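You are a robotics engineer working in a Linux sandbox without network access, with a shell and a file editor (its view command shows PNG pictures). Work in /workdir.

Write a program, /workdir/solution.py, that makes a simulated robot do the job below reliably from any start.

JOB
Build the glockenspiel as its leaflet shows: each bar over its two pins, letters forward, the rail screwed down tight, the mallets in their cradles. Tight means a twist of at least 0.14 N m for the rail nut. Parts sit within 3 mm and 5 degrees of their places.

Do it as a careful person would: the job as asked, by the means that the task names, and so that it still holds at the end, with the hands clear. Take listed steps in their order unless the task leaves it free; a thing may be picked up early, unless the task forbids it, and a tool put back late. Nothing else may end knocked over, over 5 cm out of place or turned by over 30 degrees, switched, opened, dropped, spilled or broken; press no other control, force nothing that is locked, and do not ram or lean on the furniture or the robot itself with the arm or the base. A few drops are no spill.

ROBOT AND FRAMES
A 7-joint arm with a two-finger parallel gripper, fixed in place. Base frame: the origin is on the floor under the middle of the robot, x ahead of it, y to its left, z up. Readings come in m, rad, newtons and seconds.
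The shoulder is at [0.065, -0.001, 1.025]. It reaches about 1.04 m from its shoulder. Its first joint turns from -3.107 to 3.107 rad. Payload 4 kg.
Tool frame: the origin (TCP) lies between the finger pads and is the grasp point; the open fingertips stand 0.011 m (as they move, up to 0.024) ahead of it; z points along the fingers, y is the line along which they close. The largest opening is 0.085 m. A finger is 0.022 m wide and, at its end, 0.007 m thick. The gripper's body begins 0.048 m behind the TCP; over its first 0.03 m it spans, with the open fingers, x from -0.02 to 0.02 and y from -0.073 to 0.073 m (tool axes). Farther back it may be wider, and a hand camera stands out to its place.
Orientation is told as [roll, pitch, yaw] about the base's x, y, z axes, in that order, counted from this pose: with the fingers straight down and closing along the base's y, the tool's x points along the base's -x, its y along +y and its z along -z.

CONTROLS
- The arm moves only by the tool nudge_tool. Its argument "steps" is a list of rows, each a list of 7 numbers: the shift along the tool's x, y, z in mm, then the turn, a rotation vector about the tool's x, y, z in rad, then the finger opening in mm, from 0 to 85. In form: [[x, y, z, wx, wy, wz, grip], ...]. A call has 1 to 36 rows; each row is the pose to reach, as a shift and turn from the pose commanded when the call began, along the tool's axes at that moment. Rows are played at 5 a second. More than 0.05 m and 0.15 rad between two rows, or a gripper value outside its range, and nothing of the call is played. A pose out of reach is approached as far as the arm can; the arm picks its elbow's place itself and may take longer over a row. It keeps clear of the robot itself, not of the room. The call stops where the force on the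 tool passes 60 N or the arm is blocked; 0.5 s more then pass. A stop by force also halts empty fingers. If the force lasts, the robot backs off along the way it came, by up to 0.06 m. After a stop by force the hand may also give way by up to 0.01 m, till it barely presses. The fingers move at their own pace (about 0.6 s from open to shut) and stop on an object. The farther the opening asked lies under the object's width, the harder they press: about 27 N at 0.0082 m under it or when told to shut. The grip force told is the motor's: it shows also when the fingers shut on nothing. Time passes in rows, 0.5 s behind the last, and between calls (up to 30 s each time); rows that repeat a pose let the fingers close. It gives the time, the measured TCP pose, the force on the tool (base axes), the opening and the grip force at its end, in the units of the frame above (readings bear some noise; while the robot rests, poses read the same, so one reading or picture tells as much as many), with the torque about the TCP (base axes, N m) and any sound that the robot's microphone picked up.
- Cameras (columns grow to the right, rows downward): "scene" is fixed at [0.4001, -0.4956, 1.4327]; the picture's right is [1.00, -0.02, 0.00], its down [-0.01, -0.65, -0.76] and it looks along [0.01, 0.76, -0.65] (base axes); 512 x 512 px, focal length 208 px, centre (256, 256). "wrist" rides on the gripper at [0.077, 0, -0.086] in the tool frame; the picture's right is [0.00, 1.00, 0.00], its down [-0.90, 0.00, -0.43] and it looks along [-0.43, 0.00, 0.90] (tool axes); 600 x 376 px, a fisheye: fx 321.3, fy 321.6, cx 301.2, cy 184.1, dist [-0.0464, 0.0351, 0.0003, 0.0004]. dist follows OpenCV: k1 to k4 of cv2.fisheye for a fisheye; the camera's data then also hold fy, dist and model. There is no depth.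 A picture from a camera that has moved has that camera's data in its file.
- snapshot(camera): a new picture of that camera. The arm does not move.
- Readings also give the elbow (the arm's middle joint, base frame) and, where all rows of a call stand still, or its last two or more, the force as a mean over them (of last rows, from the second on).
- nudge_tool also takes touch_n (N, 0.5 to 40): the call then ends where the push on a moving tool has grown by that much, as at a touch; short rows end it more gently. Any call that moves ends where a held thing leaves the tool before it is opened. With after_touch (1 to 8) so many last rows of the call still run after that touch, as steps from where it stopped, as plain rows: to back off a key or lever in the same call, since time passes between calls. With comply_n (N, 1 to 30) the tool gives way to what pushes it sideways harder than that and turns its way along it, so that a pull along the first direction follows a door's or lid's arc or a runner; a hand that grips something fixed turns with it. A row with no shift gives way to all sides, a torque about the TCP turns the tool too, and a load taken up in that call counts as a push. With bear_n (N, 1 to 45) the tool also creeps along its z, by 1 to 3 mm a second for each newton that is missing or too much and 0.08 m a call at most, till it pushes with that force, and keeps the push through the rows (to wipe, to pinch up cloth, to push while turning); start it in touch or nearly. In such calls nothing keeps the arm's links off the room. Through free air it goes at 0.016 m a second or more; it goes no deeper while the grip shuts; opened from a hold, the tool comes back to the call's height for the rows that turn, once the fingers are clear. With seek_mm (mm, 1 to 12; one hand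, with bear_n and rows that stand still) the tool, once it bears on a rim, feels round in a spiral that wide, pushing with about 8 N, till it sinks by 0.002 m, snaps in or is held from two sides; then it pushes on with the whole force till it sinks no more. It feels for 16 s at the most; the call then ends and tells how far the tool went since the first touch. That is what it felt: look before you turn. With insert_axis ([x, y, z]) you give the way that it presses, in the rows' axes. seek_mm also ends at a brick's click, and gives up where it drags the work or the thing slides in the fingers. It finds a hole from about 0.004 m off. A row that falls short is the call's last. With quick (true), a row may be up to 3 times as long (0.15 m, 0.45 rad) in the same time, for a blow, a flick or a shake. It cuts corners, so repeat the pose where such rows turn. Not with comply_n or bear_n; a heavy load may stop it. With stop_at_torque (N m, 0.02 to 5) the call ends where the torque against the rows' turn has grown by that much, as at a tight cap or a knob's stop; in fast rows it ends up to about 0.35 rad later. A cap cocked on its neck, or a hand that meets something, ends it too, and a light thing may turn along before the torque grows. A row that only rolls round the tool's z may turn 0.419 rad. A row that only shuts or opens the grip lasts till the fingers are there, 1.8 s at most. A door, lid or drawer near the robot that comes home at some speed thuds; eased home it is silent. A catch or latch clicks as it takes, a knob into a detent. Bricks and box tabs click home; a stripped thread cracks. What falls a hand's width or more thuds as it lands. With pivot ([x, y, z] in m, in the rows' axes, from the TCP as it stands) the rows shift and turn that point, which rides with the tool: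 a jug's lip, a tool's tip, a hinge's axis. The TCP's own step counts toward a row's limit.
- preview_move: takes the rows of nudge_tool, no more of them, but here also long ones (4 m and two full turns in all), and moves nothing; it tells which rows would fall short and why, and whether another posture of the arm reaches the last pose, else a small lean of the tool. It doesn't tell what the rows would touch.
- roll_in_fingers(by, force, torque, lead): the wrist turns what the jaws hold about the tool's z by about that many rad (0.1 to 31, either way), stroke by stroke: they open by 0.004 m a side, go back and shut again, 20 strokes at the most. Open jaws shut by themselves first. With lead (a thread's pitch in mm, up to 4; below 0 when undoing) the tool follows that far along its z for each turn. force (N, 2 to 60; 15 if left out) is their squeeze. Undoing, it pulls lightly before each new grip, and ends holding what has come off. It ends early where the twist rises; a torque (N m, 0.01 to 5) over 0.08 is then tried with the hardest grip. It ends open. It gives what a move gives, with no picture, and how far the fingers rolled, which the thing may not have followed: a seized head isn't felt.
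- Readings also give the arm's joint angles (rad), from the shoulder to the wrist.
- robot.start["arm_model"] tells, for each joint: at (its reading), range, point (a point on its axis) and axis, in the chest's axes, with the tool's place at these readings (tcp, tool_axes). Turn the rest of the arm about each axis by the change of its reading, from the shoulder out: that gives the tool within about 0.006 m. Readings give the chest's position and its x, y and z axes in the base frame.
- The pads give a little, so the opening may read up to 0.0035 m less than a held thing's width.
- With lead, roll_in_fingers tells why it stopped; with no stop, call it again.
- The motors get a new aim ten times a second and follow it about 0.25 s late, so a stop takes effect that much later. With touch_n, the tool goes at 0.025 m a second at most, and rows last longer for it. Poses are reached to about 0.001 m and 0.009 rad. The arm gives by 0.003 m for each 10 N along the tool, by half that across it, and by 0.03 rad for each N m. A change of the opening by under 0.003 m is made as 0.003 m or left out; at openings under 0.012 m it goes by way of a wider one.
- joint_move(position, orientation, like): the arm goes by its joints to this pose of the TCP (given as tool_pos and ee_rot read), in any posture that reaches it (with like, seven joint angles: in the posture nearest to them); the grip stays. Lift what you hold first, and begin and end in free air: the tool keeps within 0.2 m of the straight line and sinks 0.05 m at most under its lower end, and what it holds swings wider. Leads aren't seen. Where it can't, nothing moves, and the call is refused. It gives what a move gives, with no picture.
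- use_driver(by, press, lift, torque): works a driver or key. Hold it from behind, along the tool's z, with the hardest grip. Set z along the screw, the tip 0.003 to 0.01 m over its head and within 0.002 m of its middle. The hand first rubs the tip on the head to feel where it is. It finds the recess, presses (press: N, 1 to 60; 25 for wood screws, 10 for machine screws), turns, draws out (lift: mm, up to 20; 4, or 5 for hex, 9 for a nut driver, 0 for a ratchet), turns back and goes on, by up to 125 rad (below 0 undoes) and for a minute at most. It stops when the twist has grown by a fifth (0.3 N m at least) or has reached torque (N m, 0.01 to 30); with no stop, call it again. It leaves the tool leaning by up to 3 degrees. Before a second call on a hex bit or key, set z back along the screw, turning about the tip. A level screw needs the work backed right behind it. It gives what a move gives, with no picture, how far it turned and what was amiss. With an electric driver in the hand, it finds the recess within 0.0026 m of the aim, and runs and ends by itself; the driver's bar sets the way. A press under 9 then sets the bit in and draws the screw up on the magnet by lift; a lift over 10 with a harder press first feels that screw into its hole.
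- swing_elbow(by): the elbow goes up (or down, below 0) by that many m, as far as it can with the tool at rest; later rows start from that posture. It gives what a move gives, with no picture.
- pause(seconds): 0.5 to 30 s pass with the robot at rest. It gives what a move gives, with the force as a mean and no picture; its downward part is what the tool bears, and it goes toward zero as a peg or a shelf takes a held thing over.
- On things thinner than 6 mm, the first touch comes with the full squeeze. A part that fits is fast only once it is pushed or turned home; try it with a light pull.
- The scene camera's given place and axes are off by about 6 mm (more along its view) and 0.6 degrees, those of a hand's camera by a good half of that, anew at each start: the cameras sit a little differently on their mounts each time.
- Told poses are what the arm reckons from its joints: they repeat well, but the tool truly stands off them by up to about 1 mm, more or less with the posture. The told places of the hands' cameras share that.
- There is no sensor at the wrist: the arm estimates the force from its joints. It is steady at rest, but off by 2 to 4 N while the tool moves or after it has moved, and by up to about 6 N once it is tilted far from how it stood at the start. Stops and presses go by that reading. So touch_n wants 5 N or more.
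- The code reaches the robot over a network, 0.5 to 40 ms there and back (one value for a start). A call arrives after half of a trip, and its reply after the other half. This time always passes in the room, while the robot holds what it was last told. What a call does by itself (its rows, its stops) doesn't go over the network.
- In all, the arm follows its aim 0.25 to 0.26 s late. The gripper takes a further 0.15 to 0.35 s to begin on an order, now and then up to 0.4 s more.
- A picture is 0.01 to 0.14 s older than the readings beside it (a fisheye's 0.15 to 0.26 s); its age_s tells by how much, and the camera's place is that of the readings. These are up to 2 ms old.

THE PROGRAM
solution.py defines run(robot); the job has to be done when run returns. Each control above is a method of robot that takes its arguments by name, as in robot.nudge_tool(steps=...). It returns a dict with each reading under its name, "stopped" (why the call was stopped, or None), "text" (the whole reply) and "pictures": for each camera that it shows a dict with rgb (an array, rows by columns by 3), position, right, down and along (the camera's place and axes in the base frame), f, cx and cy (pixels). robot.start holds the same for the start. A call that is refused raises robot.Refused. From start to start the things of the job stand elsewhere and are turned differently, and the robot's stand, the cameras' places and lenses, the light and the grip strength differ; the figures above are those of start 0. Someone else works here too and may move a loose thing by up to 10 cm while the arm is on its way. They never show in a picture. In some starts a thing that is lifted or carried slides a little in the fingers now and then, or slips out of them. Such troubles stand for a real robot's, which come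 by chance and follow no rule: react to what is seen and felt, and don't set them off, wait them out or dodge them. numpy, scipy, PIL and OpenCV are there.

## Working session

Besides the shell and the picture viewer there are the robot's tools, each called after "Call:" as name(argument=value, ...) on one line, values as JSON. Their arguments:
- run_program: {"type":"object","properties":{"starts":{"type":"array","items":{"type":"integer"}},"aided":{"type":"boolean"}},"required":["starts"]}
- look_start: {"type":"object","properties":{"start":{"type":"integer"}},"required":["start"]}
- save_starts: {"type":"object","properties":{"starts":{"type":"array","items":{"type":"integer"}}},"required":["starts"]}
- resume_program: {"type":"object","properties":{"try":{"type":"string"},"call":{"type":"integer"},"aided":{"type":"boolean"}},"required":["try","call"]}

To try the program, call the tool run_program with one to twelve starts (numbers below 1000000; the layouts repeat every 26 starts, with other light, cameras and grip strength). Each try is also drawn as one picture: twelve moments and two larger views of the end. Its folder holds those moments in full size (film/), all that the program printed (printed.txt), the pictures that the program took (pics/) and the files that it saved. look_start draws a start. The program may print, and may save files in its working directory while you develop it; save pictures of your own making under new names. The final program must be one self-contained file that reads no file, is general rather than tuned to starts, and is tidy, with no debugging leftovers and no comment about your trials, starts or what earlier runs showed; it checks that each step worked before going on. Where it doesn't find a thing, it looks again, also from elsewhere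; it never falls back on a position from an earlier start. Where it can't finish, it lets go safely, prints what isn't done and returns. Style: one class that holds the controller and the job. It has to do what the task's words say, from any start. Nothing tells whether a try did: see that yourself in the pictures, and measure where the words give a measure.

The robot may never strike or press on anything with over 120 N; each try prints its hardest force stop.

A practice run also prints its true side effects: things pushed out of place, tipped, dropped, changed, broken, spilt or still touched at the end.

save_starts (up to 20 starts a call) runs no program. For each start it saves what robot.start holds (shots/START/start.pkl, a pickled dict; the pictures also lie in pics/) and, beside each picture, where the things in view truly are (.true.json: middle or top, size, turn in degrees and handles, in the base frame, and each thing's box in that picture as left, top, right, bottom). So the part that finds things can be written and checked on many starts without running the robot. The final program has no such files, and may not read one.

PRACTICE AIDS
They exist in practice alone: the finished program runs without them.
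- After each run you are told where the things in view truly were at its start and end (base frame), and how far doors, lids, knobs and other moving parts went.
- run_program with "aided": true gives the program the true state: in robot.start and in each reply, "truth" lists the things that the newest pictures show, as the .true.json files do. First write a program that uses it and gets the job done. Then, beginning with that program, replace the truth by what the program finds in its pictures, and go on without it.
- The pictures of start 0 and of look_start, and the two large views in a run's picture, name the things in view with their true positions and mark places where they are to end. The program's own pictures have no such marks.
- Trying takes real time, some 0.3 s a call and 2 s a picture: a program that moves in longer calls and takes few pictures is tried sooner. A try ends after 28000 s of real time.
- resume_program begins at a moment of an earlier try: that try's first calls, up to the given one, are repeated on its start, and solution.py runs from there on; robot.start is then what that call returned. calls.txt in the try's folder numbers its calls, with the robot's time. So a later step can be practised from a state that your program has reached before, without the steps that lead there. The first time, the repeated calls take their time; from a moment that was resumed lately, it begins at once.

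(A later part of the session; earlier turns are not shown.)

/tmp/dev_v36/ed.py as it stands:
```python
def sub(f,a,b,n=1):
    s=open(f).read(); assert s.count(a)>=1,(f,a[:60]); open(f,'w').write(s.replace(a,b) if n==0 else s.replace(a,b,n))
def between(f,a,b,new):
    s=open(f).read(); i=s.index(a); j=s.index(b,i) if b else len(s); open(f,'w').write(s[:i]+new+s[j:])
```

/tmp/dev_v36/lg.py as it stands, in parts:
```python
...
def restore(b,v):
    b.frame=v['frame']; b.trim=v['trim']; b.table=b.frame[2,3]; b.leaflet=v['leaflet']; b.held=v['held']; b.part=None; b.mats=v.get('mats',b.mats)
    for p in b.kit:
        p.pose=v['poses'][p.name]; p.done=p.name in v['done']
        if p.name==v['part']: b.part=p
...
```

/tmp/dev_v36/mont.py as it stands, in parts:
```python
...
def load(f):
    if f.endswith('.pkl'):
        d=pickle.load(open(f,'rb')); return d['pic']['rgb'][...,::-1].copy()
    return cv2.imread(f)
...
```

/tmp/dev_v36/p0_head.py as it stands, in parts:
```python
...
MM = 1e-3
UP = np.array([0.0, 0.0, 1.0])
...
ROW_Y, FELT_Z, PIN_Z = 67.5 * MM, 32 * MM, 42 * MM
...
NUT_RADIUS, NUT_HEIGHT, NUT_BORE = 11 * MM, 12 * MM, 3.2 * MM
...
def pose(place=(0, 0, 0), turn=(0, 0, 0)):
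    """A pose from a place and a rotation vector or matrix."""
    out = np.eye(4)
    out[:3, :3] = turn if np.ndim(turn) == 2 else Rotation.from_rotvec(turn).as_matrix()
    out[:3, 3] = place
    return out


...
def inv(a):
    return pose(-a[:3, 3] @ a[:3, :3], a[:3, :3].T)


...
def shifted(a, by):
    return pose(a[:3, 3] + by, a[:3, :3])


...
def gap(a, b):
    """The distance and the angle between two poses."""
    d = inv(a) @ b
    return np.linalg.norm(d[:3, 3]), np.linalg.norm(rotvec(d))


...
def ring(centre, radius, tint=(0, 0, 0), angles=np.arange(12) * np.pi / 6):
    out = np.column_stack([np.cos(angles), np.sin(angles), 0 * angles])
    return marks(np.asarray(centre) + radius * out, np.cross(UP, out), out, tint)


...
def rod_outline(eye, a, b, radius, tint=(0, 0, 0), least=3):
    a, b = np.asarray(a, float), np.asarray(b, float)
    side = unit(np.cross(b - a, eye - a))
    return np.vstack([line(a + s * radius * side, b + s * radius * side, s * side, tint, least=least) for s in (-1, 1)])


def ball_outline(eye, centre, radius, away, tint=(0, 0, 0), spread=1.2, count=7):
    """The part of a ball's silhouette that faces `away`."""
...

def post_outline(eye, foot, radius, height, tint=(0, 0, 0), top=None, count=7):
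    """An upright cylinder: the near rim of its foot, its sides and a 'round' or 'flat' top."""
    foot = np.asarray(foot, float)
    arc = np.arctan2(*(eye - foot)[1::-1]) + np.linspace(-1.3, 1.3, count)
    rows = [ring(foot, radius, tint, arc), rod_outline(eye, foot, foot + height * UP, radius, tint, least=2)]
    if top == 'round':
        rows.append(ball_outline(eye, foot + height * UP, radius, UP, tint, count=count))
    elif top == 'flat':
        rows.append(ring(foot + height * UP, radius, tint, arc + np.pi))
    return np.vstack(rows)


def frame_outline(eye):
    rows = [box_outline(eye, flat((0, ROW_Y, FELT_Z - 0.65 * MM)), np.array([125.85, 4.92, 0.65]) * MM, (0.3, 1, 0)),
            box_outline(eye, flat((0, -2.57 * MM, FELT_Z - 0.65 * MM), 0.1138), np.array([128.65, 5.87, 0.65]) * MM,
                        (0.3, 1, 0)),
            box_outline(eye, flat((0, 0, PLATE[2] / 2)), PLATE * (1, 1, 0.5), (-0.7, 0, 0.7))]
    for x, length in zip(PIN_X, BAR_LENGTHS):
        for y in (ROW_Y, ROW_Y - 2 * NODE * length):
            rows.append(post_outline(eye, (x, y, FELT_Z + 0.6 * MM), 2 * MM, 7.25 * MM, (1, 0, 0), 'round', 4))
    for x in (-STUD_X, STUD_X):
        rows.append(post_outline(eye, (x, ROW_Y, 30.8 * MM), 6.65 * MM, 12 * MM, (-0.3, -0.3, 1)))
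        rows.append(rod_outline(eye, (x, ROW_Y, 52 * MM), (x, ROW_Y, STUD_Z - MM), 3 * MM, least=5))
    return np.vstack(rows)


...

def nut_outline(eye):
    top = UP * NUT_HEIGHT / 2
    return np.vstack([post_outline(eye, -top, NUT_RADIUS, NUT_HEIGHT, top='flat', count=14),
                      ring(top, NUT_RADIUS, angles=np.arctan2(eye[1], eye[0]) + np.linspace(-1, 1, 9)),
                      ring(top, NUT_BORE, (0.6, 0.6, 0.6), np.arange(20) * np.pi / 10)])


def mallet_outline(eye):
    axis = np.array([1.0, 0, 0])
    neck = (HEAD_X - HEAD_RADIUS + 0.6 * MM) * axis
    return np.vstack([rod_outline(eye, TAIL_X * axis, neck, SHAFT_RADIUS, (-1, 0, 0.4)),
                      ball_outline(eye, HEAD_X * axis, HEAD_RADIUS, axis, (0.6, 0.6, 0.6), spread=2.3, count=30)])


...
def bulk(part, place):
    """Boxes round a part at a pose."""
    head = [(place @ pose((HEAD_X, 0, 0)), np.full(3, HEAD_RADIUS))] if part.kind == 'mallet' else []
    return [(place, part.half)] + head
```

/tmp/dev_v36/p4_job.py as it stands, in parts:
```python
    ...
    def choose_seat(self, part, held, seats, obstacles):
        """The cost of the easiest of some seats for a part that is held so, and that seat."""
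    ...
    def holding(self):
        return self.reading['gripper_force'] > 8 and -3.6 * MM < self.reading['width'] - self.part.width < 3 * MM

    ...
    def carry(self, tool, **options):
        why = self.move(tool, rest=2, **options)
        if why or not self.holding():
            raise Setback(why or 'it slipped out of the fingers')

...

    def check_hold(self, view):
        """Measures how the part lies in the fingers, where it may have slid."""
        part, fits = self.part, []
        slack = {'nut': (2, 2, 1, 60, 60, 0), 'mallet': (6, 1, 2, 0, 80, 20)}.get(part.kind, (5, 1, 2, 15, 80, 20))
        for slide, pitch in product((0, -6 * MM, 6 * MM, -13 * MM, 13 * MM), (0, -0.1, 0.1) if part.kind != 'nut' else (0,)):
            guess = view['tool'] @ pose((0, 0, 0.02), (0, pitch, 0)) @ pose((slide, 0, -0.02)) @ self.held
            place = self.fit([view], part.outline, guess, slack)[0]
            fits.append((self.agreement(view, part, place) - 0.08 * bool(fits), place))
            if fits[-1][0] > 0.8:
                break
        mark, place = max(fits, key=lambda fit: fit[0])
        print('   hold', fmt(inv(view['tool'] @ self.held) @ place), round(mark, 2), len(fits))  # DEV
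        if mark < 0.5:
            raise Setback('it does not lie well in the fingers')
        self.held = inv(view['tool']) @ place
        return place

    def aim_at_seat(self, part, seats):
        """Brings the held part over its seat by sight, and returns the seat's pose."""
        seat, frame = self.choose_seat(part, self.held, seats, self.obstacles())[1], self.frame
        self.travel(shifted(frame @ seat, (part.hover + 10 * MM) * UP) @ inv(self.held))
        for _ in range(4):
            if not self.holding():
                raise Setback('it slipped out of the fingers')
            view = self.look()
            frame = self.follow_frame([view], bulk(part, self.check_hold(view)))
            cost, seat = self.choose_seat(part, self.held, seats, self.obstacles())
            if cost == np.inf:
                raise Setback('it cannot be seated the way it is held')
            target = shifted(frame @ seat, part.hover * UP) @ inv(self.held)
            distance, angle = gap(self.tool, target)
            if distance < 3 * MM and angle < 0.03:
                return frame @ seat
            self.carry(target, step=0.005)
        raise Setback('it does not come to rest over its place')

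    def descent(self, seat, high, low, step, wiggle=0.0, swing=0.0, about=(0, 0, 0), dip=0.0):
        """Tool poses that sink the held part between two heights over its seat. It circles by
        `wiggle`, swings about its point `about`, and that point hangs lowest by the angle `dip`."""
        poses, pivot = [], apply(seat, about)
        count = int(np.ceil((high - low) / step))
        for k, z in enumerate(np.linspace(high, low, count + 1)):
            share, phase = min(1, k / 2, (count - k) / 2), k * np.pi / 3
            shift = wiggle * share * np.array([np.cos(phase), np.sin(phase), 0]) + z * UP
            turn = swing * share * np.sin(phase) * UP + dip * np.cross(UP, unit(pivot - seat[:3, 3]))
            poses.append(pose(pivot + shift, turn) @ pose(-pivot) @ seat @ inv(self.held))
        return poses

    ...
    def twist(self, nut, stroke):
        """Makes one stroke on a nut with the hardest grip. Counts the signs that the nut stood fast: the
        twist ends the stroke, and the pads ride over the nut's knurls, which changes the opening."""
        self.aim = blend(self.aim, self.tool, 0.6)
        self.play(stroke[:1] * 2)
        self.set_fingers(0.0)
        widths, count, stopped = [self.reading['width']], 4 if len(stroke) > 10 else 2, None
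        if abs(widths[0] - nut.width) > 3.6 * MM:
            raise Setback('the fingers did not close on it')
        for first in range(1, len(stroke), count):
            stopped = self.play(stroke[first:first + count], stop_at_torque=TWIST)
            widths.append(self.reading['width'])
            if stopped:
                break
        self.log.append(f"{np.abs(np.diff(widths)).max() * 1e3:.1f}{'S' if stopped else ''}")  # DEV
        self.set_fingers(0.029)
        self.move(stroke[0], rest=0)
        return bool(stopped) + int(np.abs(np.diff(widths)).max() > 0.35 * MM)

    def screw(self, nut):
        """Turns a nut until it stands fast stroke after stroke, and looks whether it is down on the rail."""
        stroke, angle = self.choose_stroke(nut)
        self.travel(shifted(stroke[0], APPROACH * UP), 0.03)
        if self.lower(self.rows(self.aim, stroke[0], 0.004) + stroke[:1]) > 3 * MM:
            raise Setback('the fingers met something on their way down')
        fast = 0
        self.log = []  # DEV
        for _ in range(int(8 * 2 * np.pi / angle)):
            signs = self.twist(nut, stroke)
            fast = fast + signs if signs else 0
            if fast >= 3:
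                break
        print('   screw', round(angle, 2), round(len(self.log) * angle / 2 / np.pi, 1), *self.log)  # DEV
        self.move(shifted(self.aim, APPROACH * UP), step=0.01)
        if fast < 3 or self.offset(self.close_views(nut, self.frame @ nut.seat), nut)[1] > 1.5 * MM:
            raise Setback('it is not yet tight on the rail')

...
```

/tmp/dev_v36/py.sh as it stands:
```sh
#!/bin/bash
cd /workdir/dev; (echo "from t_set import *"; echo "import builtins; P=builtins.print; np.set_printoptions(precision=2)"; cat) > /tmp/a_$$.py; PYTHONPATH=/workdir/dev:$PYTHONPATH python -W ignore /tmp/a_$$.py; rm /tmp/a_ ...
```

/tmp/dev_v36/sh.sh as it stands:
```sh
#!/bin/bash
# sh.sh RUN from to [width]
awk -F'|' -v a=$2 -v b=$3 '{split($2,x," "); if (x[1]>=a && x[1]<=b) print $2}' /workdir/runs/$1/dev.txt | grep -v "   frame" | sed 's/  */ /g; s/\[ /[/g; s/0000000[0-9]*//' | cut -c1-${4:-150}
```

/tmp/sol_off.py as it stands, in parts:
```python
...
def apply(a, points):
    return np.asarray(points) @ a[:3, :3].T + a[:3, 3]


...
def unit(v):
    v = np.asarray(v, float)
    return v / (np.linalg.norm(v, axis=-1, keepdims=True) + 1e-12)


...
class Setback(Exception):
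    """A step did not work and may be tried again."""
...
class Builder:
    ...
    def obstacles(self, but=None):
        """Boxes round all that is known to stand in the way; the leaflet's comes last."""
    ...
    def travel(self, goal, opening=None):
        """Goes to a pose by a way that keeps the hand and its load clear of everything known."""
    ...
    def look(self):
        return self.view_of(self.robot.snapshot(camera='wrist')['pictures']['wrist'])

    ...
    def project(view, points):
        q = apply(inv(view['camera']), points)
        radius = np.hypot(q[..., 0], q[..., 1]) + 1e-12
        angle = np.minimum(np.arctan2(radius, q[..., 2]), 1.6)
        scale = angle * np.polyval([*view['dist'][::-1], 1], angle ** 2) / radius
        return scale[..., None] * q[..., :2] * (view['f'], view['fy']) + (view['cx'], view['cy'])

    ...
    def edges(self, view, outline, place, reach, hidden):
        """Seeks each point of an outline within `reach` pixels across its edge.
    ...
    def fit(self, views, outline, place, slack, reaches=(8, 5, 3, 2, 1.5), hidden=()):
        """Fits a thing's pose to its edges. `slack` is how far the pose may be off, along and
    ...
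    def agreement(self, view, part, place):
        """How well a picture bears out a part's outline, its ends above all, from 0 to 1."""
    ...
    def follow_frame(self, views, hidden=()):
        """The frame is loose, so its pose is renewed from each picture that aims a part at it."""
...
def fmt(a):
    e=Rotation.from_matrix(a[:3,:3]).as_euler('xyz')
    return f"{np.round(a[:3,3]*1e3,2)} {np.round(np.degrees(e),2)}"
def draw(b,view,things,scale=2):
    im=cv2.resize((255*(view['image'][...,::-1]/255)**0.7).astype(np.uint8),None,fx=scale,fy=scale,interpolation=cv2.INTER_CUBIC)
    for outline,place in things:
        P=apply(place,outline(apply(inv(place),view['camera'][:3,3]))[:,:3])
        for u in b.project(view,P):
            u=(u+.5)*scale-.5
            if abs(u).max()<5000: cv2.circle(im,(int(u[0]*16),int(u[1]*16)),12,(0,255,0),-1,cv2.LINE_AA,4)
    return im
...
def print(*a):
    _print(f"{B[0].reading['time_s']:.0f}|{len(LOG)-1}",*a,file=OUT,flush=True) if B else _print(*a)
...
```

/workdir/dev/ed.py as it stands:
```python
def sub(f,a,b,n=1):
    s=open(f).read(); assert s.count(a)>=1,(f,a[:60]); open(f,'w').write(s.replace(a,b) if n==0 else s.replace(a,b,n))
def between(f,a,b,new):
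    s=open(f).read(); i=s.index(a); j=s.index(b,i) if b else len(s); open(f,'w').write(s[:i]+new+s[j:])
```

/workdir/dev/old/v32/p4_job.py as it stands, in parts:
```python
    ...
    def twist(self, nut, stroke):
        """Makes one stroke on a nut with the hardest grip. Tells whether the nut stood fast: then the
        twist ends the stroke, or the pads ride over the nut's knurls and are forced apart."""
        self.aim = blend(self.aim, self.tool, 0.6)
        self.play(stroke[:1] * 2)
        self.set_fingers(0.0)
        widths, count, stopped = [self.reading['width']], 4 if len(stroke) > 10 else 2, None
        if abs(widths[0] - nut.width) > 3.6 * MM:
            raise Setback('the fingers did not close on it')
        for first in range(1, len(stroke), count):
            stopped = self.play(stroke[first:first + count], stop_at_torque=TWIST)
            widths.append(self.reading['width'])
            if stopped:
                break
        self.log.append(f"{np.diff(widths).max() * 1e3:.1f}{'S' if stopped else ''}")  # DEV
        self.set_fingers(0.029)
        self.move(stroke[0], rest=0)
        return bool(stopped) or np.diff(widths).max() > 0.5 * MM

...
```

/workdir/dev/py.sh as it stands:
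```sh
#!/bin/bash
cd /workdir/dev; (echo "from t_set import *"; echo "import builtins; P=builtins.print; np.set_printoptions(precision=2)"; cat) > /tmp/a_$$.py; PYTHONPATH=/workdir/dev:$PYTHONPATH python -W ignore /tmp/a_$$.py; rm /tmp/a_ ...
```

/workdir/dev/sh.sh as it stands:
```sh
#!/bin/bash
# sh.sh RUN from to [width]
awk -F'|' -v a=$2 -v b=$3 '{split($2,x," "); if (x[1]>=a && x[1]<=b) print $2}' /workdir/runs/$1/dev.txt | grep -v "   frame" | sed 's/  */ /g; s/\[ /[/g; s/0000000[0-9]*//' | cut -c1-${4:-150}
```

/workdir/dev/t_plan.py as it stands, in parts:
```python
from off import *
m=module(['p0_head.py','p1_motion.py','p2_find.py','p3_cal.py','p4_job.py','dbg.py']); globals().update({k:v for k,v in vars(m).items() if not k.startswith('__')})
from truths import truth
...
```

```bash
cd /workdir/dev && python - <<'E'
from ed import *
between('p0_head.py','def nut_outline(eye):','def mallet_outline','''def nut_outline(eye):
    """A nut's silhouette; seen from aside, also the crease over its wall and the rim of its bore."""
    top, angles = UP * NUT_HEIGHT / 2, np.arange(36) * np.pi / 18
    wall = (eye[0] * np.cos(angles) + eye[1] * np.sin(angles) - NUT_RADIUS) / np.linalg.norm(eye)
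    rows = [ring(top, NUT_RADIUS, angles=angles[(wall <= 0) | (wall > 0.25)]), ring(-top, NUT_RADIUS, angles=angles[wall > 0])]
    if wall.max() > 0.25:
        rows += [rod_outline(eye, -top, top, NUT_RADIUS, least=2), ring(top, NUT_BORE, (0.6, 0.6, 0.6), angles[::2])]
    return np.vstack(rows)


''')
between('p0_head.py','def post_outline','def frame_outline','''def post_outline(eye, foot, radius, height, tint, count=7):
    """An upright cylinder: the near rim of its foot and its sides."""
    foot = np.asarray(foot, float)
    arc = np.arctan2(*(eye - foot)[1::-1]) + np.linspace(-1.3, 1.3, count)
    return np.vstack([ring(foot, radius, tint, arc), rod_outline(eye, foot, foot + height * UP, radius, tint, least=2)])


''')
sub('p0_head.py',"""            rows.append(post_outline(eye, (x, y, FELT_Z + 0.6 * MM), 2 * MM, 7.25 * MM, (1, 0, 0), 'round', 4))
""","""            rows.append(post_outline(eye, (x, y, FELT_Z + 0.6 * MM), 2 * MM, 7.25 * MM, (1, 0, 0), 4))
            rows.append(ball_outline(eye, (x, y, FELT_Z + 7.85 * MM), 2 * MM, UP, (1, 0, 0), count=4))
""")
between('p4_job.py','    def check_hold','    def descent','''    def check_hold(self, view):
        """Measures how the part lies in the fingers: as before, or else somewhere round there after a slide."""
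        part, fits = self.part, []
        slack = {'nut': (2, 2, 1, 20, 20, 0), 'mallet': (6, 1, 2, 0, 80, 20)}.get(part.kind, (5, 1, 2, 15, 80, 20))
        slides = product(np.array([0, -6, 6, -13, 13]) * MM, (0,) if part.kind == 'nut' else (0, -0.1, 0.1))
        for slide, pitch in [(0, 0), *slides]:
            guess = view['tool'] @ pose((0, 0, 0.02), (0, pitch, 0)) @ pose((slide, 0, -0.02)) @ self.held
            place = self.fit([view], part.outline, guess, slack, (8, 5, 3, 2, 1.5) if fits else (3, 2, 1.5))[0]
            fits.append((self.agreement(view, part, place) - 0.04 * min(len(fits), 2), place))
            if fits[-1][0] > 0.85:
                break
        mark, place = max(fits, key=lambda fit: fit[0])
        print('   hold', fmt(inv(view['tool'] @ self.held) @ place), round(mark, 2), len(fits))  # DEV
        if mark < 0.5:
            raise Setback('it does not lie well in the fingers')
        self.held = inv(view['tool']) @ place
        return place

    def aim_at_seat(self, part, seats):
        """Brings the held part over its seat by sight, and returns the seat's pose."""
        seat, frame = self.choose_seat(part, self.held, seats, self.obstacles())[1], self.frame
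        self.travel(shifted(frame @ seat, (part.hover + 10 * MM) * UP) @ inv(self.held))
        for _ in range(4):
            if not self.holding():
                raise Setback('it slipped out of the fingers')
            view = self.look()
            frame = self.follow_frame([view], bulk(part, self.check_hold(view)))
            nearby = [(extra + gap(seat, other)[1], other) for extra, other in seats]
            cost, seat = self.choose_seat(part, self.held, nearby, self.obstacles())
            if cost == np.inf:
                raise Setback('it cannot be seated the way it is held')
            target = shifted(frame @ seat, part.hover * UP) @ inv(self.held)
            distance, angle = gap(self.tool, target)
            if distance < 3 * MM and angle < 0.03:
                break
            self.carry(target, step=0.005)
        return frame @ seat

''')
sub('p4_job.py',"""        twist ends the stroke, and the pads ride over the nut's knurls, which changes the opening.""","""        twist ends the stroke, and the pads ride up over the nut's knurls, which widens the opening.""")
sub('p4_job.py',"""np.abs(np.diff(widths)).max() * 1e3""","""np.diff(widths).max() * 1e3""")
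sub('p4_job.py',"""int(np.abs(np.diff(widths)).max() > 0.35 * MM)""","""int(np.diff(widths).max() > 0.35 * MM)""")
sub('p4_job.py',"range(int(8 * 2 * np.pi / angle))","range(int(9 * 2 * np.pi / angle))")
sub('p4_job.py',"fast >= 3","fast >= 4"); sub('p4_job.py',"fast < 3","fast < 4")
E
./sh.sh 036_start12 16 26; ./sh.sh 036_start14 86 92; ./sh.sh 036_start14 108 122
./py.sh <<'E'
import io,contextlib,re
m.print=lambda *a:None
tot=0
for run in [os.path.basename(r) for r in sorted(glob.glob('/workdir/runs/036*'))]:
    b,L=load(m,run); lines=open(f'/workdir/runs/{run}/dev.txt').read().split('\n')
    old={int(l.split('|')[1].split()[0]):l for l in lines if '   hold' in l}
    for i,l in old.items():
        v=L[i]; restore(b,v); h=b.held.copy(); x=np.array(re.findall(r'-?\d+\.?\d*',l.split('hold')[1]),float)
        try: pl=b.check_hold(v)
        except Setback: P(run,i,b.part.name,'FAIL',x); continue
        d=inv(v['tool']@h)@pl; e=np.r_[d[:3,3]*1e3,np.degrees(Rotation.from_matrix(d[:3,:3]).as_euler('xyz'))]; tot+=1
        if b.part.kind!='nut' and (abs(e-x[:6])>(0.3,0.3,0.4,1,0.5,0.3)).any(): P(run,i,b.part.name,e,round(b.agreement(v,b.part,pl),2),'old',x)
P(tot)
E
```

```text
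17 red bar seen put [-270.45 -41.09 17.5 ] [-0. -0. 88.37] 1.0 tool [-269.77 -41.59 70.34] [180. 0.17 89.33] 0.038
17 gripped 0.0248 38.9 [0.11 0.2 0.16] [0. -0.34 -0.04] -0.2
18 hold [-0.16 0.38 0.18] [-0.19 0.59 -0.07] 0.99 1
19 hold [3.36 -0.02 0.57] [-0.05 0.94 -0.02] 0.88 7
20 hold [-3.3 0.01 -0.69] [0.04 -1.21 -0.03] 0.92 6
21 hold [3.77 -0.02 -0.79] [-0.01 -0.76 0.04] 0.76 15
21 The red bar: it does not come to rest over its place.
24 red bar examined [-144.57 15.81 25.51] [-19.88 -14.95 62.64] [0.21 0.89 0.88]
25 red bar seen lay_down [-144.41 15.68 25.57] [-19.87 -14.97 62.6 ] 0.91 tool [-146.01 29.03 81.14] [159.77 -14.78 62.65] 0.038
25 gripped 0.0252 39.2 [0.14 -0.1 0.18] [-0.1 0.2 0.08] -0.3
25 The red bar: the arm stopped on its way: stopped in row 28: the held thing left the tool; the commanded pose is now the measured one.
86 blue bar seen put [-176.86 -75.71 6.51] [14.92 0.01 92.86] 1.0 tool [-168.72 -124.92 59.22] [-165.39 0.11 92.84] 0.038
86 gripped 0.0253 29.0 [-0.04 0.09 -0.69] [-0.09 0.14 0.05] 0.8
87 hold [-0.92 0.3 0.36] [-0.35 -0.51 0.28] 1.0 1
88 hold [0.09 -0.01 0.11] [-0.36 -0.07 -0.11] 1.0 1
88 sink -0.6 [-0.31 -0.36 4.97] [-0.2 0.27 -0.2 ] 
89 sits blue bar 1 [-0.12 -0.16 1.68] [0.32 -1.27 -0.85] 1.0
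90 purple bar seen put [338.21 -58.72 17.5 ] [0. 0. 94.29] 0.73 tool [338.8 -59.25 70.62] [-179.89 0.11 94.11] 0.038
90 gripped 0.0253 29.1 [0.15 0.1 0.28] [-0.11 -0.06 0.06] -0.2
91 hold [-10.11 0.32 1.21] [-0.21 -9.26 0.89] 0.67 15
91 The purple bar: it cannot be seated the way it is held.
110 sits red bar 3 [-0.37 0.28 0.56] [0.02 -0.25 -0.21] 0.7
110 sits orange bar 3 [0.2 0.37 1.28] [1.55 -0.15 -0.12] 0.84
110 sits yellow bar 3 [0.73 -0.11 1.65] [0.4 -0.1 -0.08] 0.87
110 sits green bar 3 [0.67 -0.58 1.76] [0.93 -0.28 -0.03] 0.86
110 sits teal bar 3 [0.78 -0.27 1.71] [-0.18 -0.15 -0.39] 0.8
110 sits blue bar 3 [-0.15 0.85 1.87] [-0.65 -0.6 0.11] 0.86
110 sits purple bar 3 [0.07 0.99 1.62] [0.14 -0.24 0.12] 0.83
110 sits pink bar 3 [-0.5 -0.51 1.16] [-0.61 -0.37 0.05] 0.9
111 rail seen put [17.82 -150.78 4. ] [0. 0. -176.7] 0.51 tool [-62.44 -152.38 58.12] [179.71 0. -175. ] 0.031
111 gripped 0.0179 28.8 [-0.13 0.34 0.3 ] [0.23 0. -0.15] -0.4
112 hold [-12.36 -0.19 3.34] [0.12 1.02 0.28] 0.73 15
113 hold [2.97 0.13 -2.22] [-0.05 -1.22 -0.06] 0.74 15
113 rail t 610.5 tool [87.65 68.45 81.92] [179.6 0.8 -0.13] F [-0.9, 2.2, 6.1] T [-0.58, -0.07, -0.13] w 0.0179 28.9 []
113 sink 14.5 [-0.52 0.21 15.22] [0.16 0.15 0.05] stopped in row 8: the force on the tool 
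114 hold [2.25 0.19 -4.88] [0.15 -3.67 -0.12] 0.67 15
115 hold [1.07 0.04 -1.54] [0.2 -0.55 0.01] 0.76 15
115 rail t 626.2 tool [86.22 67.95 80.42] [179.48 4.81 -0.24] F [0.7, 1.3, 3.5] T [-0.56, -0.12, -0.03] w 0.0179 28.7 []
115 sink 12.6 [-0.52 0.21 13.49] [-0.06 0.29 0.1 ] stopped in row 9: the force on the tool 
116 hold [-9.95 -0.07 -6.61] [0.1 -4.89 -0.02] 0.7 15
117 hold [13.8 0.07 -1.95] [0.16 -1.18 -0.01] 0.68 15
118 hold [0.48 -0.04 -0.01] [0.15 0.31 0.02] 0.72 15
118 rail t 644.3 tool [84.72 67.92 80.02] [179.08 10.49 -0.13] F [1.0, 0.1, 5.3] T [-0.23, -0.04, 0.16] w 0.0179 28.9 []
118 sink 13.3 [1.12 0.14 13.73] [0.06 -0.07 -0.1 ] stopped in row 8: the force on the tool 
119 hold [-3.31 0.11 -5.98] [0.05 -4.56 -0.09] 0.69 15
120 hold [1.19 -0.04 -0.43] [-0.07 -0.11 0.04] 0.71 15
120 rail t 660.5 tool [87.45 68.45 79.02] [178.91 15.41 -0.12] F [-0.7, 0.7, 3.6] T [-0.58, -0.12, 0.02] w 0.0179 28.6 []
120 sink 13.0 [-0.56 0.57 13.75] [0.11 0.18 -0.04] stopped in row 8: the force on the tool 
120 The rail: it does not go onto its place.
036_start0 30 green bar [ 0.01 -0.13  0.28 -0.09  0.08 -0.03] 0.98 old [ 0.69  0.3   4.63 -0.29 -3.32  0.41  0.87  1.  ]
036_start11 63 rail [-0.76 -0.45 -4.57  0.02  3.59 -0.02] 0.72 old [-0.69 -0.42 -3.25  0.01  3.19 -0.01  0.69 15.  ]
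036_start12 19 red bar [-0.02 -0.01 -0.02 -0.11 -0.34 -0.02] 1.0 old [ 3.36 -0.02  0.57 -0.05  0.94 -0.02  0.88  7.  ]
036_start12 21 red bar [-0.05  0.03  0.13 -0.03 -0.13  0.02] 0.88 old [ 3.77 -0.02 -0.79 -0.01 -0.76  0.04  0.76 15.  ]
036_start12 79 rail [-0.15 -0.6   0.1   0.    0.19  0.03] 0.85 old [-0.14 -0.59 -0.39  0.    0.37  0.04  0.86  1.  ]
036_start14 56 orange bar [ 0.05 -0.02  0.13  0.04 -0.13 -0.04] 0.79 old [-7.17  0.03 -2.55  0.13 -2.49 -0.09  0.77 15.  ]
036_start14 57 orange bar [-0.47  0.01 -0.39  0.21  0.11 -0.02] 0.86 old [ 6.62 -0.03  1.81  0.01  2.4   0.01  0.88  7.  ]
036_start14 114 rail [-13.77   0.2   -0.3   -0.26  -1.33  -0.14] 0.72 old [ 2.25  0.19 -4.88  0.15 -3.67 -0.12  0.67 15.  ]
036_start14 120 rail [ 7.16 -0.02 -1.02 -0.05 -0.45  0.02] 0.75 old [ 1.19 -0.04 -0.43 -0.07 -0.11  0.04  0.71 15.  ]
036_start23 43 purple bar [ 0.05  0.02  0.06  0.1  -0.04 -0.03] 0.87 old [-0.34 -0.   -0.17  0.09 -0.13 -0.02  0.95  1.  ]
242
```

```bash
cd /workdir/dev && ./sh.sh 036_start14 121 132; ./py.sh <<'E'
ims=[]
b,L=load(m,'036_start14')
for i in (111,112,113,114,116,120):
    v=L[i]; restore(b,v); p=b.kit[8]
    pl=v['tool']@L[i]['held'] if b.part else p.pose
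    im=draw(b,v,[(p.outline,pl)],2)
    ims.append(im[:,380:820])
cv2.imwrite('/workdir/v/a.png',np.vstack([np.hstack(ims[k:k+3]) for k in (0,3)]))
E
```

```text
123 rail examined [-17.32 -154.02 4. ] [0. -0. -176.61] [0.15 0.89 0.89]
126 rail examined [-17. -154.16 4. ] [-0. -0. -176.66] [0.89]
127 rail seen put [-17.51 -153.5 4. ] [-0. -0. -176.56] 0.98 tool [61.04 -150.18 57.62] [179.71 -0.11 3.38] 0.031
127 gripped 0.0179 28.6 [0.3 -0.07 0.1 ] [-0.29 0. 0.06] -0.1
128 hold [0.29 -0.07 -2.8 ] [-0.08 2.47 -0.09] 0.94 1
129 hold [0.11 -0.05 -0.94] [-0.06 0.34 0. ] 0.88 1
129 rail t 737.1 tool [80.1 67.82 79.42] [179.48 3.67 0.07] F [1.1, 1.2, -0.3] T [-0.2, 0.22, 0.07] w 0.0179 29.0 []
129 sink 0.3 [0.02 -0.32 0.62] [-0.11 0.11 0.04] 
132 sits rail 3 [0.95 0.57 0.52] [-1.22 0.17 0.06] 0.84
```

View /workdir/v/a.png

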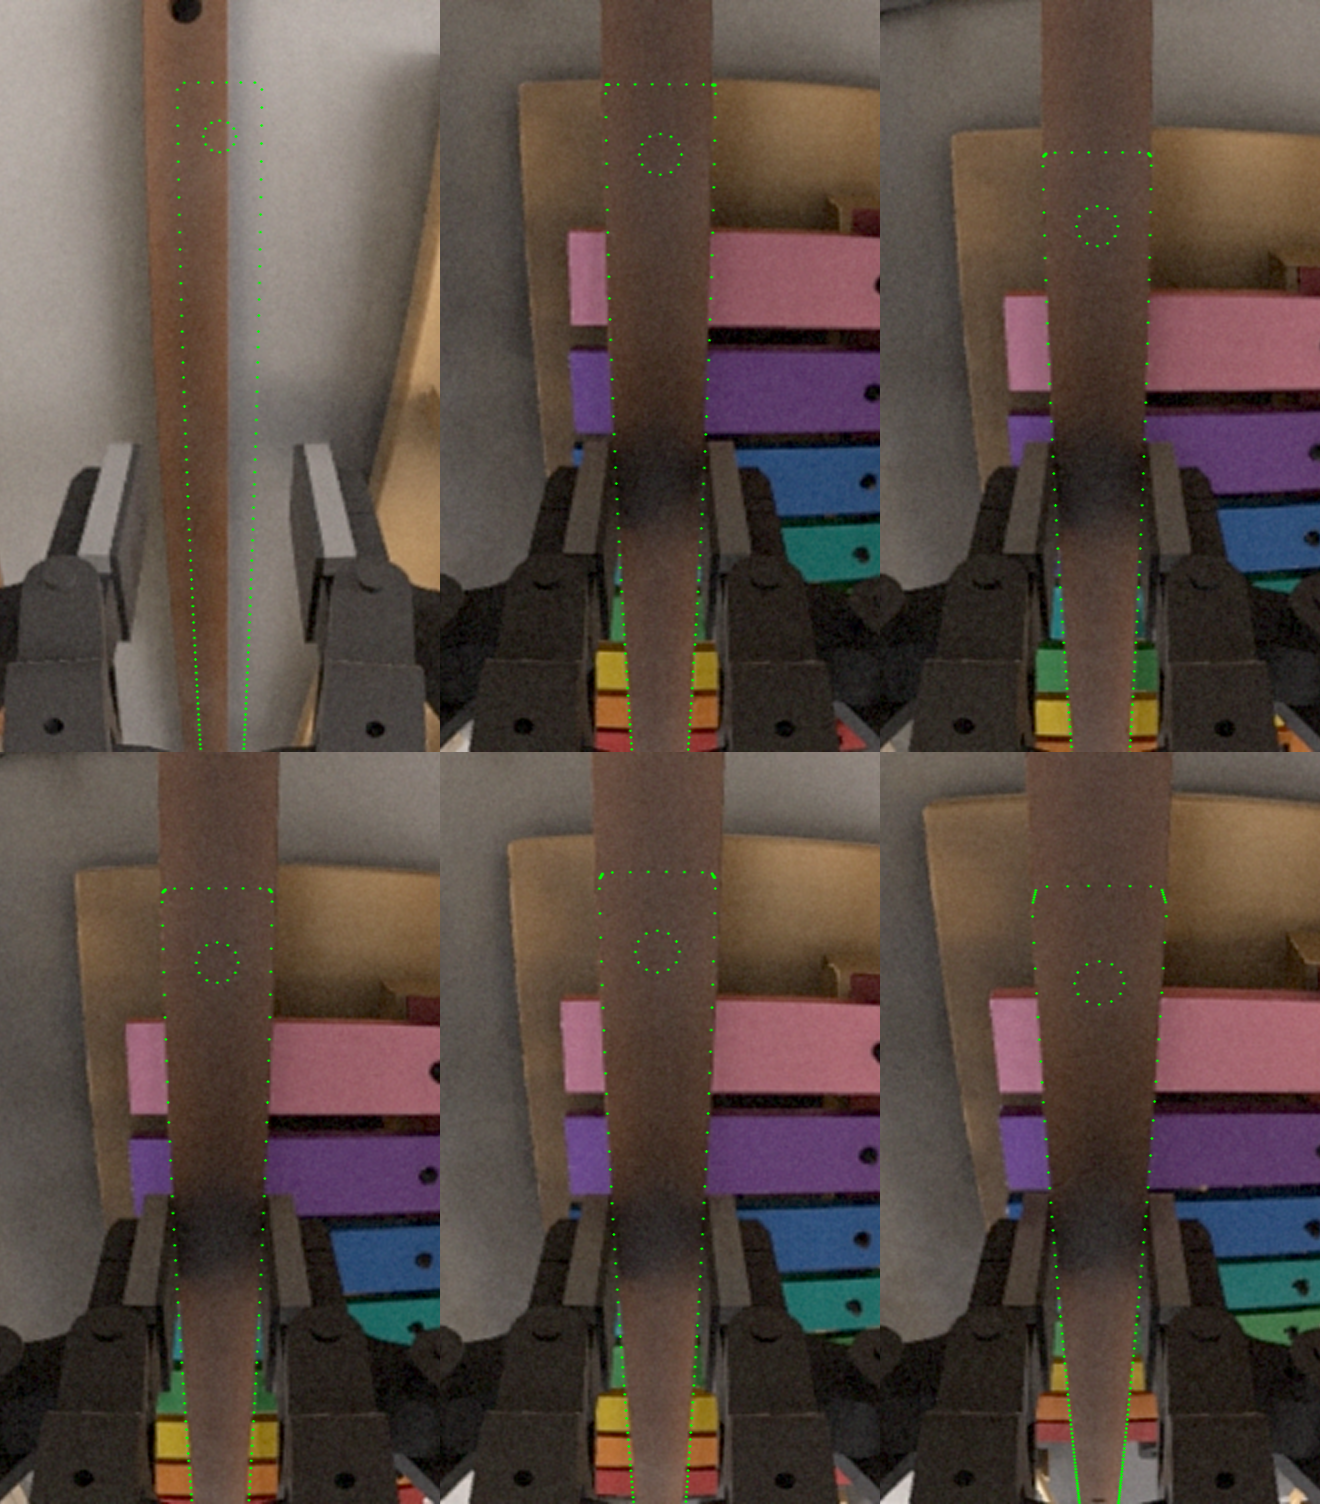

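```bash
cd /workdir/dev && cat > t_ends.txt <<'E'
import re
m.print=lambda *a:None
def grain(v):
    if 'grain' not in v:
        im=v['image']; v['grain']=np.median(np.linalg.norm(cv2.Laplacian(im,-1),axis=2))
    return v['grain']
def variants(b,v,p,pl):
    pts,sl,off,con,_=b.edges(v,p.outline,pl,4,())
    if len(pts)==0: return [0]*5
    loc=apply(inv(pl),pts); cross=np.abs(unit(sl)@pl[:3,0])>0.35
    out=[b.agreement(v,p,pl)]
    for k in (0,0.6,0.9,1.2):
        found=(np.abs(off)<1.2)&(con>max(4,k*grain(v)))
        ends=[found[cross&(s*loc[:,0]>p.half[0]-19*MM)] for s in (1,-1)[:1 if p.kind=='mallet' else 2]]
        ends=[e.mean() for e in ends if len(e)>3]
        out.append((found.mean()+2*min(ends))/3 if ends else 0)
    return out
R={}; G=[]
for run in [os.path.basename(r) for r in sorted(glob.glob('/workdir/runs/03[2-6]*')) if os.path.exists(r+'/log.pkl')]:
    try: b,L=load(m,run)
    except Exception: continue
    for i,v in enumerate(L[:-1]):
        if v['tags'][0]=='aim_at_seat' and 'nut' not in v['part']:
            restore(b,v); p=b.part
            try: pl=b.check_hold(v)
            except Setback: continue
            key='hold '+p.kind
        elif v['tags'][0]=='approach' and L[i+1]['tags'][0]=='aim_at_seat' and 'nut' not in L[i+1]['part']:
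            restore(b,v); p=[q for q in b.kit if q.name==L[i+1]['part']][0]; pl=L[i+1]['poses'][p.name]; key='appr '+p.kind
        else: continue
        G.append(grain(v))
        t=variants(b,v,p,pl); f=[variants(b,v,p,b.fit([v],p.outline,pl@pose((d,0,0)),(2,1,2,15,40,20),(3,2,1.5))[0]) for d in (-0.02,0.02)]
        R.setdefault(key,[]).append((run,i,t,f))
pickle.dump(R,open('/tmp/ends.pkl','wb'))
P('grain',np.percentile(G,[0,10,50,90,100]))
for k,rows in R.items():
    T=np.array([r[2] for r in rows]); F=np.vstack([r[3] for r in rows]); P(k,len(T))
    for j in range(5): P('   ',j,'true',np.percentile(T[:,j],[0,2,10,50]),'false',np.percentile(F[:,j],[50,90,98,100]))
    P('   low',[(r[0][:3]+r[0][9:],r[1],round(r[2][3],2)) for r in rows if r[2][3]<0.55])
E
time ./py.sh < t_ends.txt
```

```text
grain [ 4.13  4.56  8.06 11.   11.75]
appr bar 140
    0 true [0.7 0.7 0.7 1. ] false [0.52 0.65 0.74 0.9 ]
    1 true [0.31 0.31 0.31 1.  ] false [0.46 0.6  0.7  0.95]
    2 true [0.31 0.31 0.31 1.  ] false [0.4  0.53 0.61 0.88]
    3 true [0.31 0.31 0.31 1.  ] false [0.25 0.36 0.51 0.66]
    4 true [0.31 0.31 0.31 1.  ] false [0.21 0.28 0.44 0.58]
   low [('0320', 21, np.float64(0.31)), ('0320', 42, np.float64(0.31)), ('0320', 46, np.float64(0.31)), ('03225', 49, np.float64(0.45)), ('03225', 73, np.float64(0.45)), ('03225', 77, np.float64(0.31)), ('0324', 61, np.float64(0.37)), ('0324', 65, np.float64(0.31)), ('0350', 21, np.float64(0.38)), ('0350', 41, np.float64(0.31)), ('03513', 33, np.float64(0.52)), ('03513', 45, np.float64(0.44)), ('03519', 41, np.float64(0.31)), ('03519', 45, np.float64(0.31)), ('0356', 17, np.float64(0.31)), ('0356', 21, np.float64(0.38)), ('0356', 38, np.float64(0.31)), ('0360', 21, np.float64(0.38)), ('03611', 51, np.float64(0.31)), ('03614', 54,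 np.float64(0.31)), ('03614', 90, np.float64(0.38)), ('03614', 100, np.float64(0.38)), ('03614', 104, np.float64(0.31)), ('03619', 48, np.float64(0.31)), ('03623', 29, np.float64(0.45)), ('03623', 37, np.float64(0.31)), ('03623', 41, np.float64(0.38)), ('03623', 45, np.float64(0.31))]
hold bar 296
    0 true [0.69 0.76 0.87 0.99] false [0.5  0.68 0.75 0.86]
    1 true [0.3  0.51 0.73 0.99] false [0.42 0.59 0.69 0.86]
    2 true [0.3  0.51 0.72 0.99] false [0.38 0.52 0.61 0.85]
    3 true [0.28 0.49 0.72 0.99] false [0.23 0.36 0.49 0.58]
    4 true [0.23 0.49 0.71 0.99] false [0.18 0.3  0.43 0.5 ]
   low [('0320', 47, np.float64(0.48)), ('03224', 32, np.float64(0.51)), ('03225', 78, np.float64(0.3)), ('03225', 79, np.float64(0.37)), ('0324', 69, np.float64(0.44)), ('03614', 55, np.float64(0.51)), ('03614', 56, np.float64(0.51)), ('03614', 57, np.float64(0.38)), ('03614', 91, np.float64(0.28)), ('03623', 46, np.float64(0.51)), ('03623', 47, np.float64(0.5))]
appr rail 16
    0 true [0.51 0.63 0.91 0.96] false [0.61 0.78 0.83 0.83]
    1 true [0.5  0.61 0.91 0.97] false [0.6  0.76 0.79 0.8 ]
    2 true [0.33 0.5  0.91 0.97] false [0.55 0.72 0.75 0.76]
    3 true [0.19 0.39 0.88 0.97] false [0.46 0.59 0.6  0.6 ]
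    4 true [0.13 0.34 0.86 0.95] false [0.35 0.52 0.57 0.57]
   low [('03614', 111, np.float64(0.19))]
hold rail 39
    0 true [0.72 0.72 0.74 0.85] false [0.62 0.79 0.83 0.86]
    1 true [0.6  0.62 0.7  0.81] false [0.55 0.71 0.85 0.96]
    2 true [0.45 0.51 0.66 0.81] false [0.48 0.66 0.76 0.85]
    3 true [0.33 0.35 0.46 0.8 ] false [0.36 0.53 0.7  0.7 ]
    4 true [0.22 0.25 0.33 0.79] false [0.26 0.46 0.7  0.7 ]
   low [('03614', 112, np.float64(0.51)), ('03614', 114, np.float64(0.33)), ('03614', 115, np.float64(0.48)), ('03614', 116, np.float64(0.35)), ('03614', 118, np.float64(0.53)), ('03614', 119, np.float64(0.4)), ('03614', 120, np.float64(0.42))]
appr mallet 21
    0 true [0.74 0.75 0.78 0.94] false [0.42 0.53 0.55 0.55]
    1 true [0.75 0.76 0.8  0.92] false [0.44 0.56 0.61 0.64]
    2 true [0.75 0.76 0.8  0.92] false [0.39 0.51 0.57 0.6 ]
    3 true [0.75 0.76 0.8  0.92] false [0.33 0.42 0.52 0.53]
    4 true [0.72 0.74 0.79 0.88] false [0.26 0.35 0.45 0.46]
   low []
hold mallet 42
    0 true [0.78 0.79 0.88 0.97] false [0.37 0.47 0.54 0.56]
    1 true [0.79 0.81 0.86 0.97] false [0.39 0.48 0.53 0.6 ]
    2 true [0.79 0.81 0.86 0.97] false [0.34 0.43 0.52 0.59]
    3 true [0.77 0.79 0.85 0.96] false [0.23 0.4  0.44 0.46]
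    4 true [0.74 0.77 0.84 0.95] false [0.16 0.33 0.38 0.41]
   low []
real	0m49.769s
user	0m47.636s
sys	0m0.794s
```

```bash
cd /workdir/dev && ./py.sh <<'E'
m.print=lambda *a:None
ims=[]
for run,i in (('036_start0',21),('036_start23',37),('036_start14',55),('036_start23',46),('036_start14',91),('036_start11',63)):
    b,L=load(m,run); v=L[i]; restore(b,v)
    if b.part: p=b.part; pl=b.check_hold(v)
    else: p=[q for q in b.kit if q.name==L[i+1]['part']][0]; pl=L[i+1]['poses'][p.name]
    im=draw(b,v,[],2)
    pts,sl,off,con,_=b.edges(v,p.outline,pl,4,())
    for u,o,c in zip(b.project(v,pts),off,con):
        u=(u+.5)*2-.5; cv2.circle(im,(int(u[0]),int(u[1])),1,(0,255,0) if abs(o)<1.2 and c>7 else (0,0,255),-1)
    ims.append(im[:,400:800])
cv2.imwrite('/workdir/v/a.png',np.vstack([np.hstack(ims[k:k+3]) for k in (0,3)]))
E
```

```text
(no output)
```

View /workdir/v/a.png

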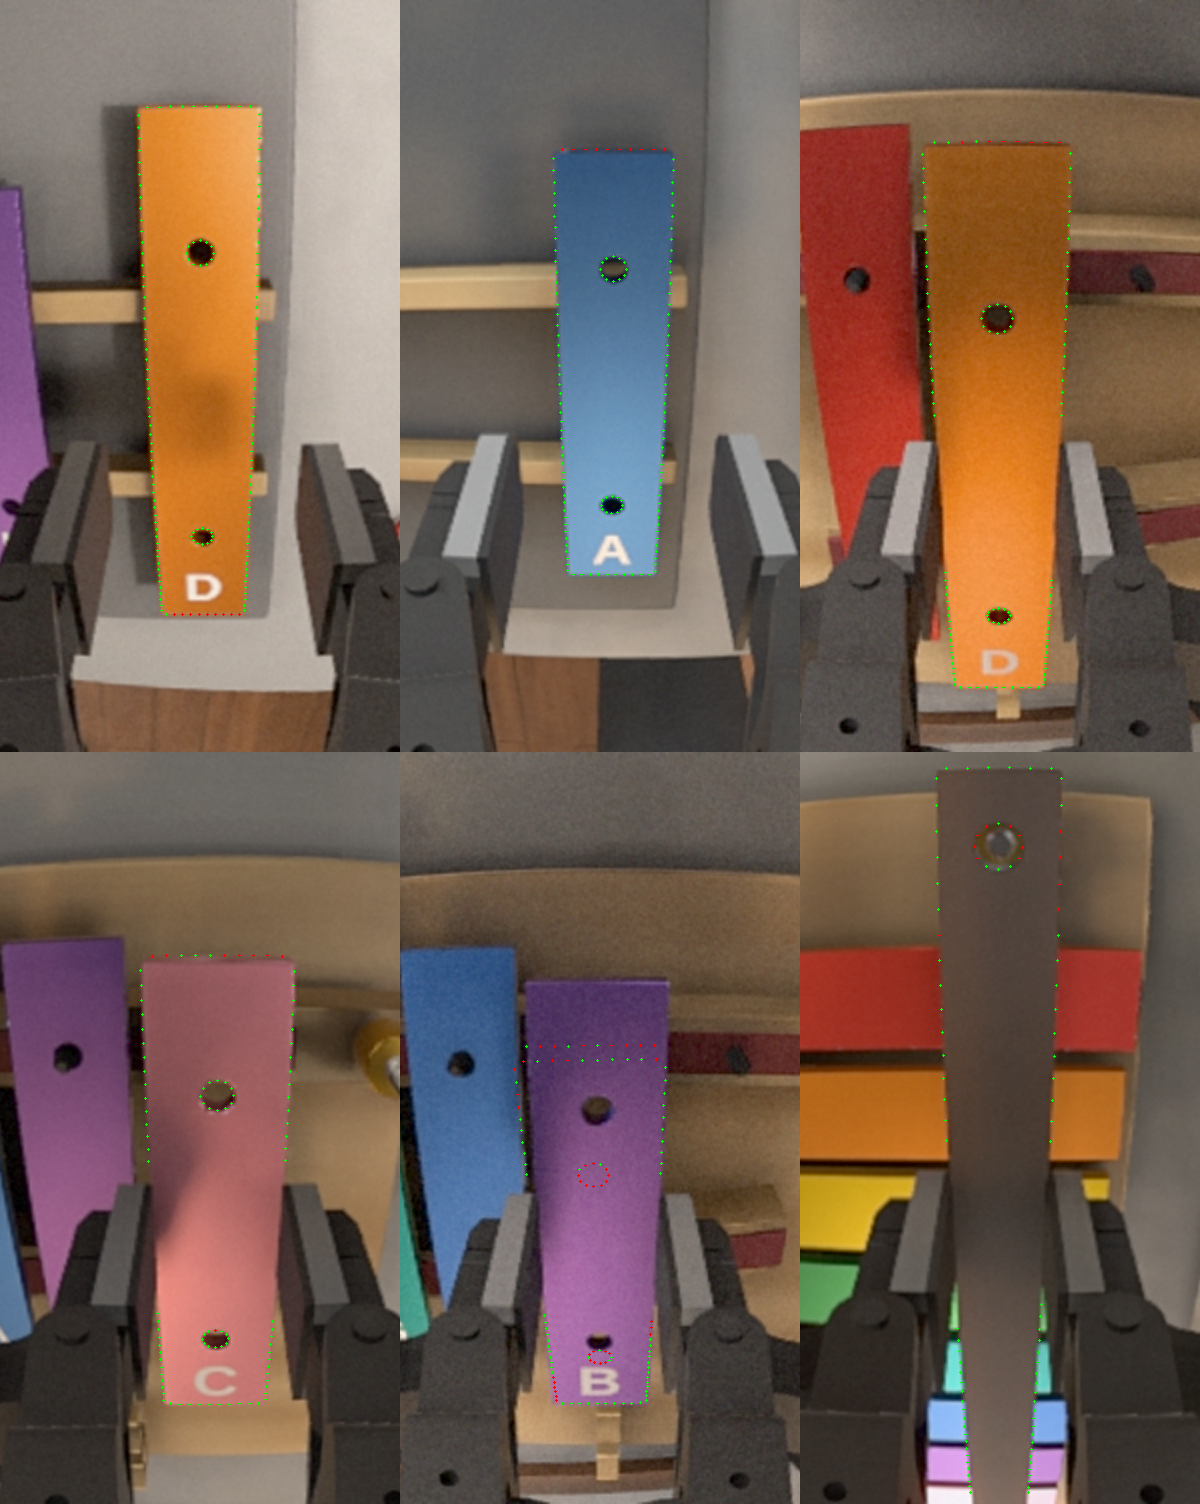

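```bash
cd /workdir/dev && python - <<'E'
from ed import *
between('t_ends.txt','def variants','R={}','''def variants(b,v,p,pl):
    out=[b.agreement(v,p,pl)]
    for reach,k in ((4,0.9),(2,0.9),(2,1.2),(1.5,1.2)):
        pts,sl,off,con,_=b.edges(v,p.outline,pl,reach,())
        if len(pts)==0: return [0]*5
        loc=apply(inv(pl),pts); cross=np.abs(unit(sl)@pl[:3,0])>0.35
        found=(np.abs(off)<1.2)&(con>max(4,k*grain(v)))
        ends=[found[cross&(s*loc[:,0]>0)] for s in (1,-1)[:1 if p.kind=='mallet' else 2]]
        ends=[e.mean() for e in ends if len(e)>6]
        out.append((found.mean()+2*min(ends))/3 if ends else 0)
    return out
''')
sub('t_ends.txt',"        G.append(grain(v))","        if run=='036_start14' and (i==91 or 111<=i<=120): continue\n        G.append(grain(v))")
sub('t_ends.txt',"round(r[2][3],2)) for r in rows if r[2][3]<0.55","float(round(r[2][3],2))) for r in rows if r[2][3]<0.65")
E
time ./py.sh < t_ends.txt
```

```text
grain [ 4.13  4.55  8.02 11.04 11.75]
appr bar 140
    0 true [0.7 0.7 0.7 1. ] false [0.52 0.65 0.74 0.9 ]
    1 true [0.64 0.64 0.64 0.96] false [0.27 0.35 0.4  0.45]
    2 true [0.64 0.64 0.79 1.  ] false [0.28 0.36 0.41 0.48]
    3 true [0.64 0.64 0.79 1.  ] false [0.22 0.26 0.3  0.4 ]
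    4 true [0.64 0.75 0.89 1.  ] false [0.22 0.26 0.3  0.4 ]
   low [('0320', 46, 0.64), ('0324', 65, 0.64), ('03519', 45, 0.64), ('03611', 51, 0.64), ('03614', 104, 0.64)]
hold bar 295
    0 true [0.69 0.76 0.87 0.99] false [0.5  0.68 0.75 0.86]
    1 true [0.42 0.62 0.71 0.89] false [0.23 0.32 0.39 0.5 ]
    2 true [0.42 0.67 0.75 0.96] false [0.25 0.33 0.4  0.5 ]
    3 true [0.27 0.66 0.74 0.96] false [0.19 0.24 0.28 0.33]
    4 true [0.27 0.67 0.76 0.96] false [0.19 0.24 0.28 0.33]
   low [('03513', 42, 0.63), ('03513', 43, 0.63), ('0356', 44, 0.6), ('03611', 56, 0.63), ('03614', 57, 0.27), ('03619', 53, 0.54)]
appr rail 15
    0 true [0.91 0.91 0.92 0.96] false [0.62 0.79 0.83 0.83]
    1 true [0.86 0.87 0.91 0.97] false [0.46 0.59 0.6  0.6 ]
    2 true [0.86 0.87 0.91 0.98] false [0.48 0.59 0.61 0.62]
    3 true [0.84 0.85 0.89 0.97] false [0.36 0.54 0.58 0.58]
    4 true [0.84 0.85 0.89 0.97] false [0.36 0.54 0.58 0.58]
   low []
hold rail 30
    0 true [0.72 0.72 0.78 0.88] false [0.58 0.73 0.78 0.79]
    1 true [0.71 0.71 0.75 0.82] false [0.34 0.47 0.55 0.68]
    2 true [0.76 0.81 0.86 0.94] false [0.35 0.5  0.56 0.76]
    3 true [0.71 0.73 0.76 0.9 ] false [0.26 0.44 0.47 0.61]
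    4 true [0.71 0.73 0.76 0.9 ] false [0.26 0.44 0.47 0.61]
   low []
appr mallet 21
    0 true [0.74 0.75 0.78 0.94] false [0.42 0.53 0.55 0.55]
    1 true [0.75 0.76 0.8  0.92] false [0.33 0.42 0.52 0.53]
    2 true [0.78 0.78 0.84 0.92] false [0.34 0.46 0.53 0.58]
    3 true [0.75 0.76 0.84 0.89] false [0.26 0.39 0.46 0.51]
    4 true [0.76 0.77 0.84 0.91] false [0.27 0.39 0.46 0.51]
   low []
hold mallet 42
    0 true [0.78 0.79 0.88 0.97] false [0.37 0.47 0.54 0.56]
    1 true [0.77 0.79 0.85 0.96] false [0.23 0.4  0.44 0.46]
    2 true [0.77 0.79 0.85 0.97] false [0.26 0.41 0.45 0.48]
    3 true [0.74 0.78 0.84 0.95] false [0.16 0.33 0.4  0.42]
    4 true [0.74 0.78 0.84 0.95] false [0.16 0.33 0.4  0.42]
   low []
real	0m54.845s
user	0m53.164s
sys	0m0.543s
```

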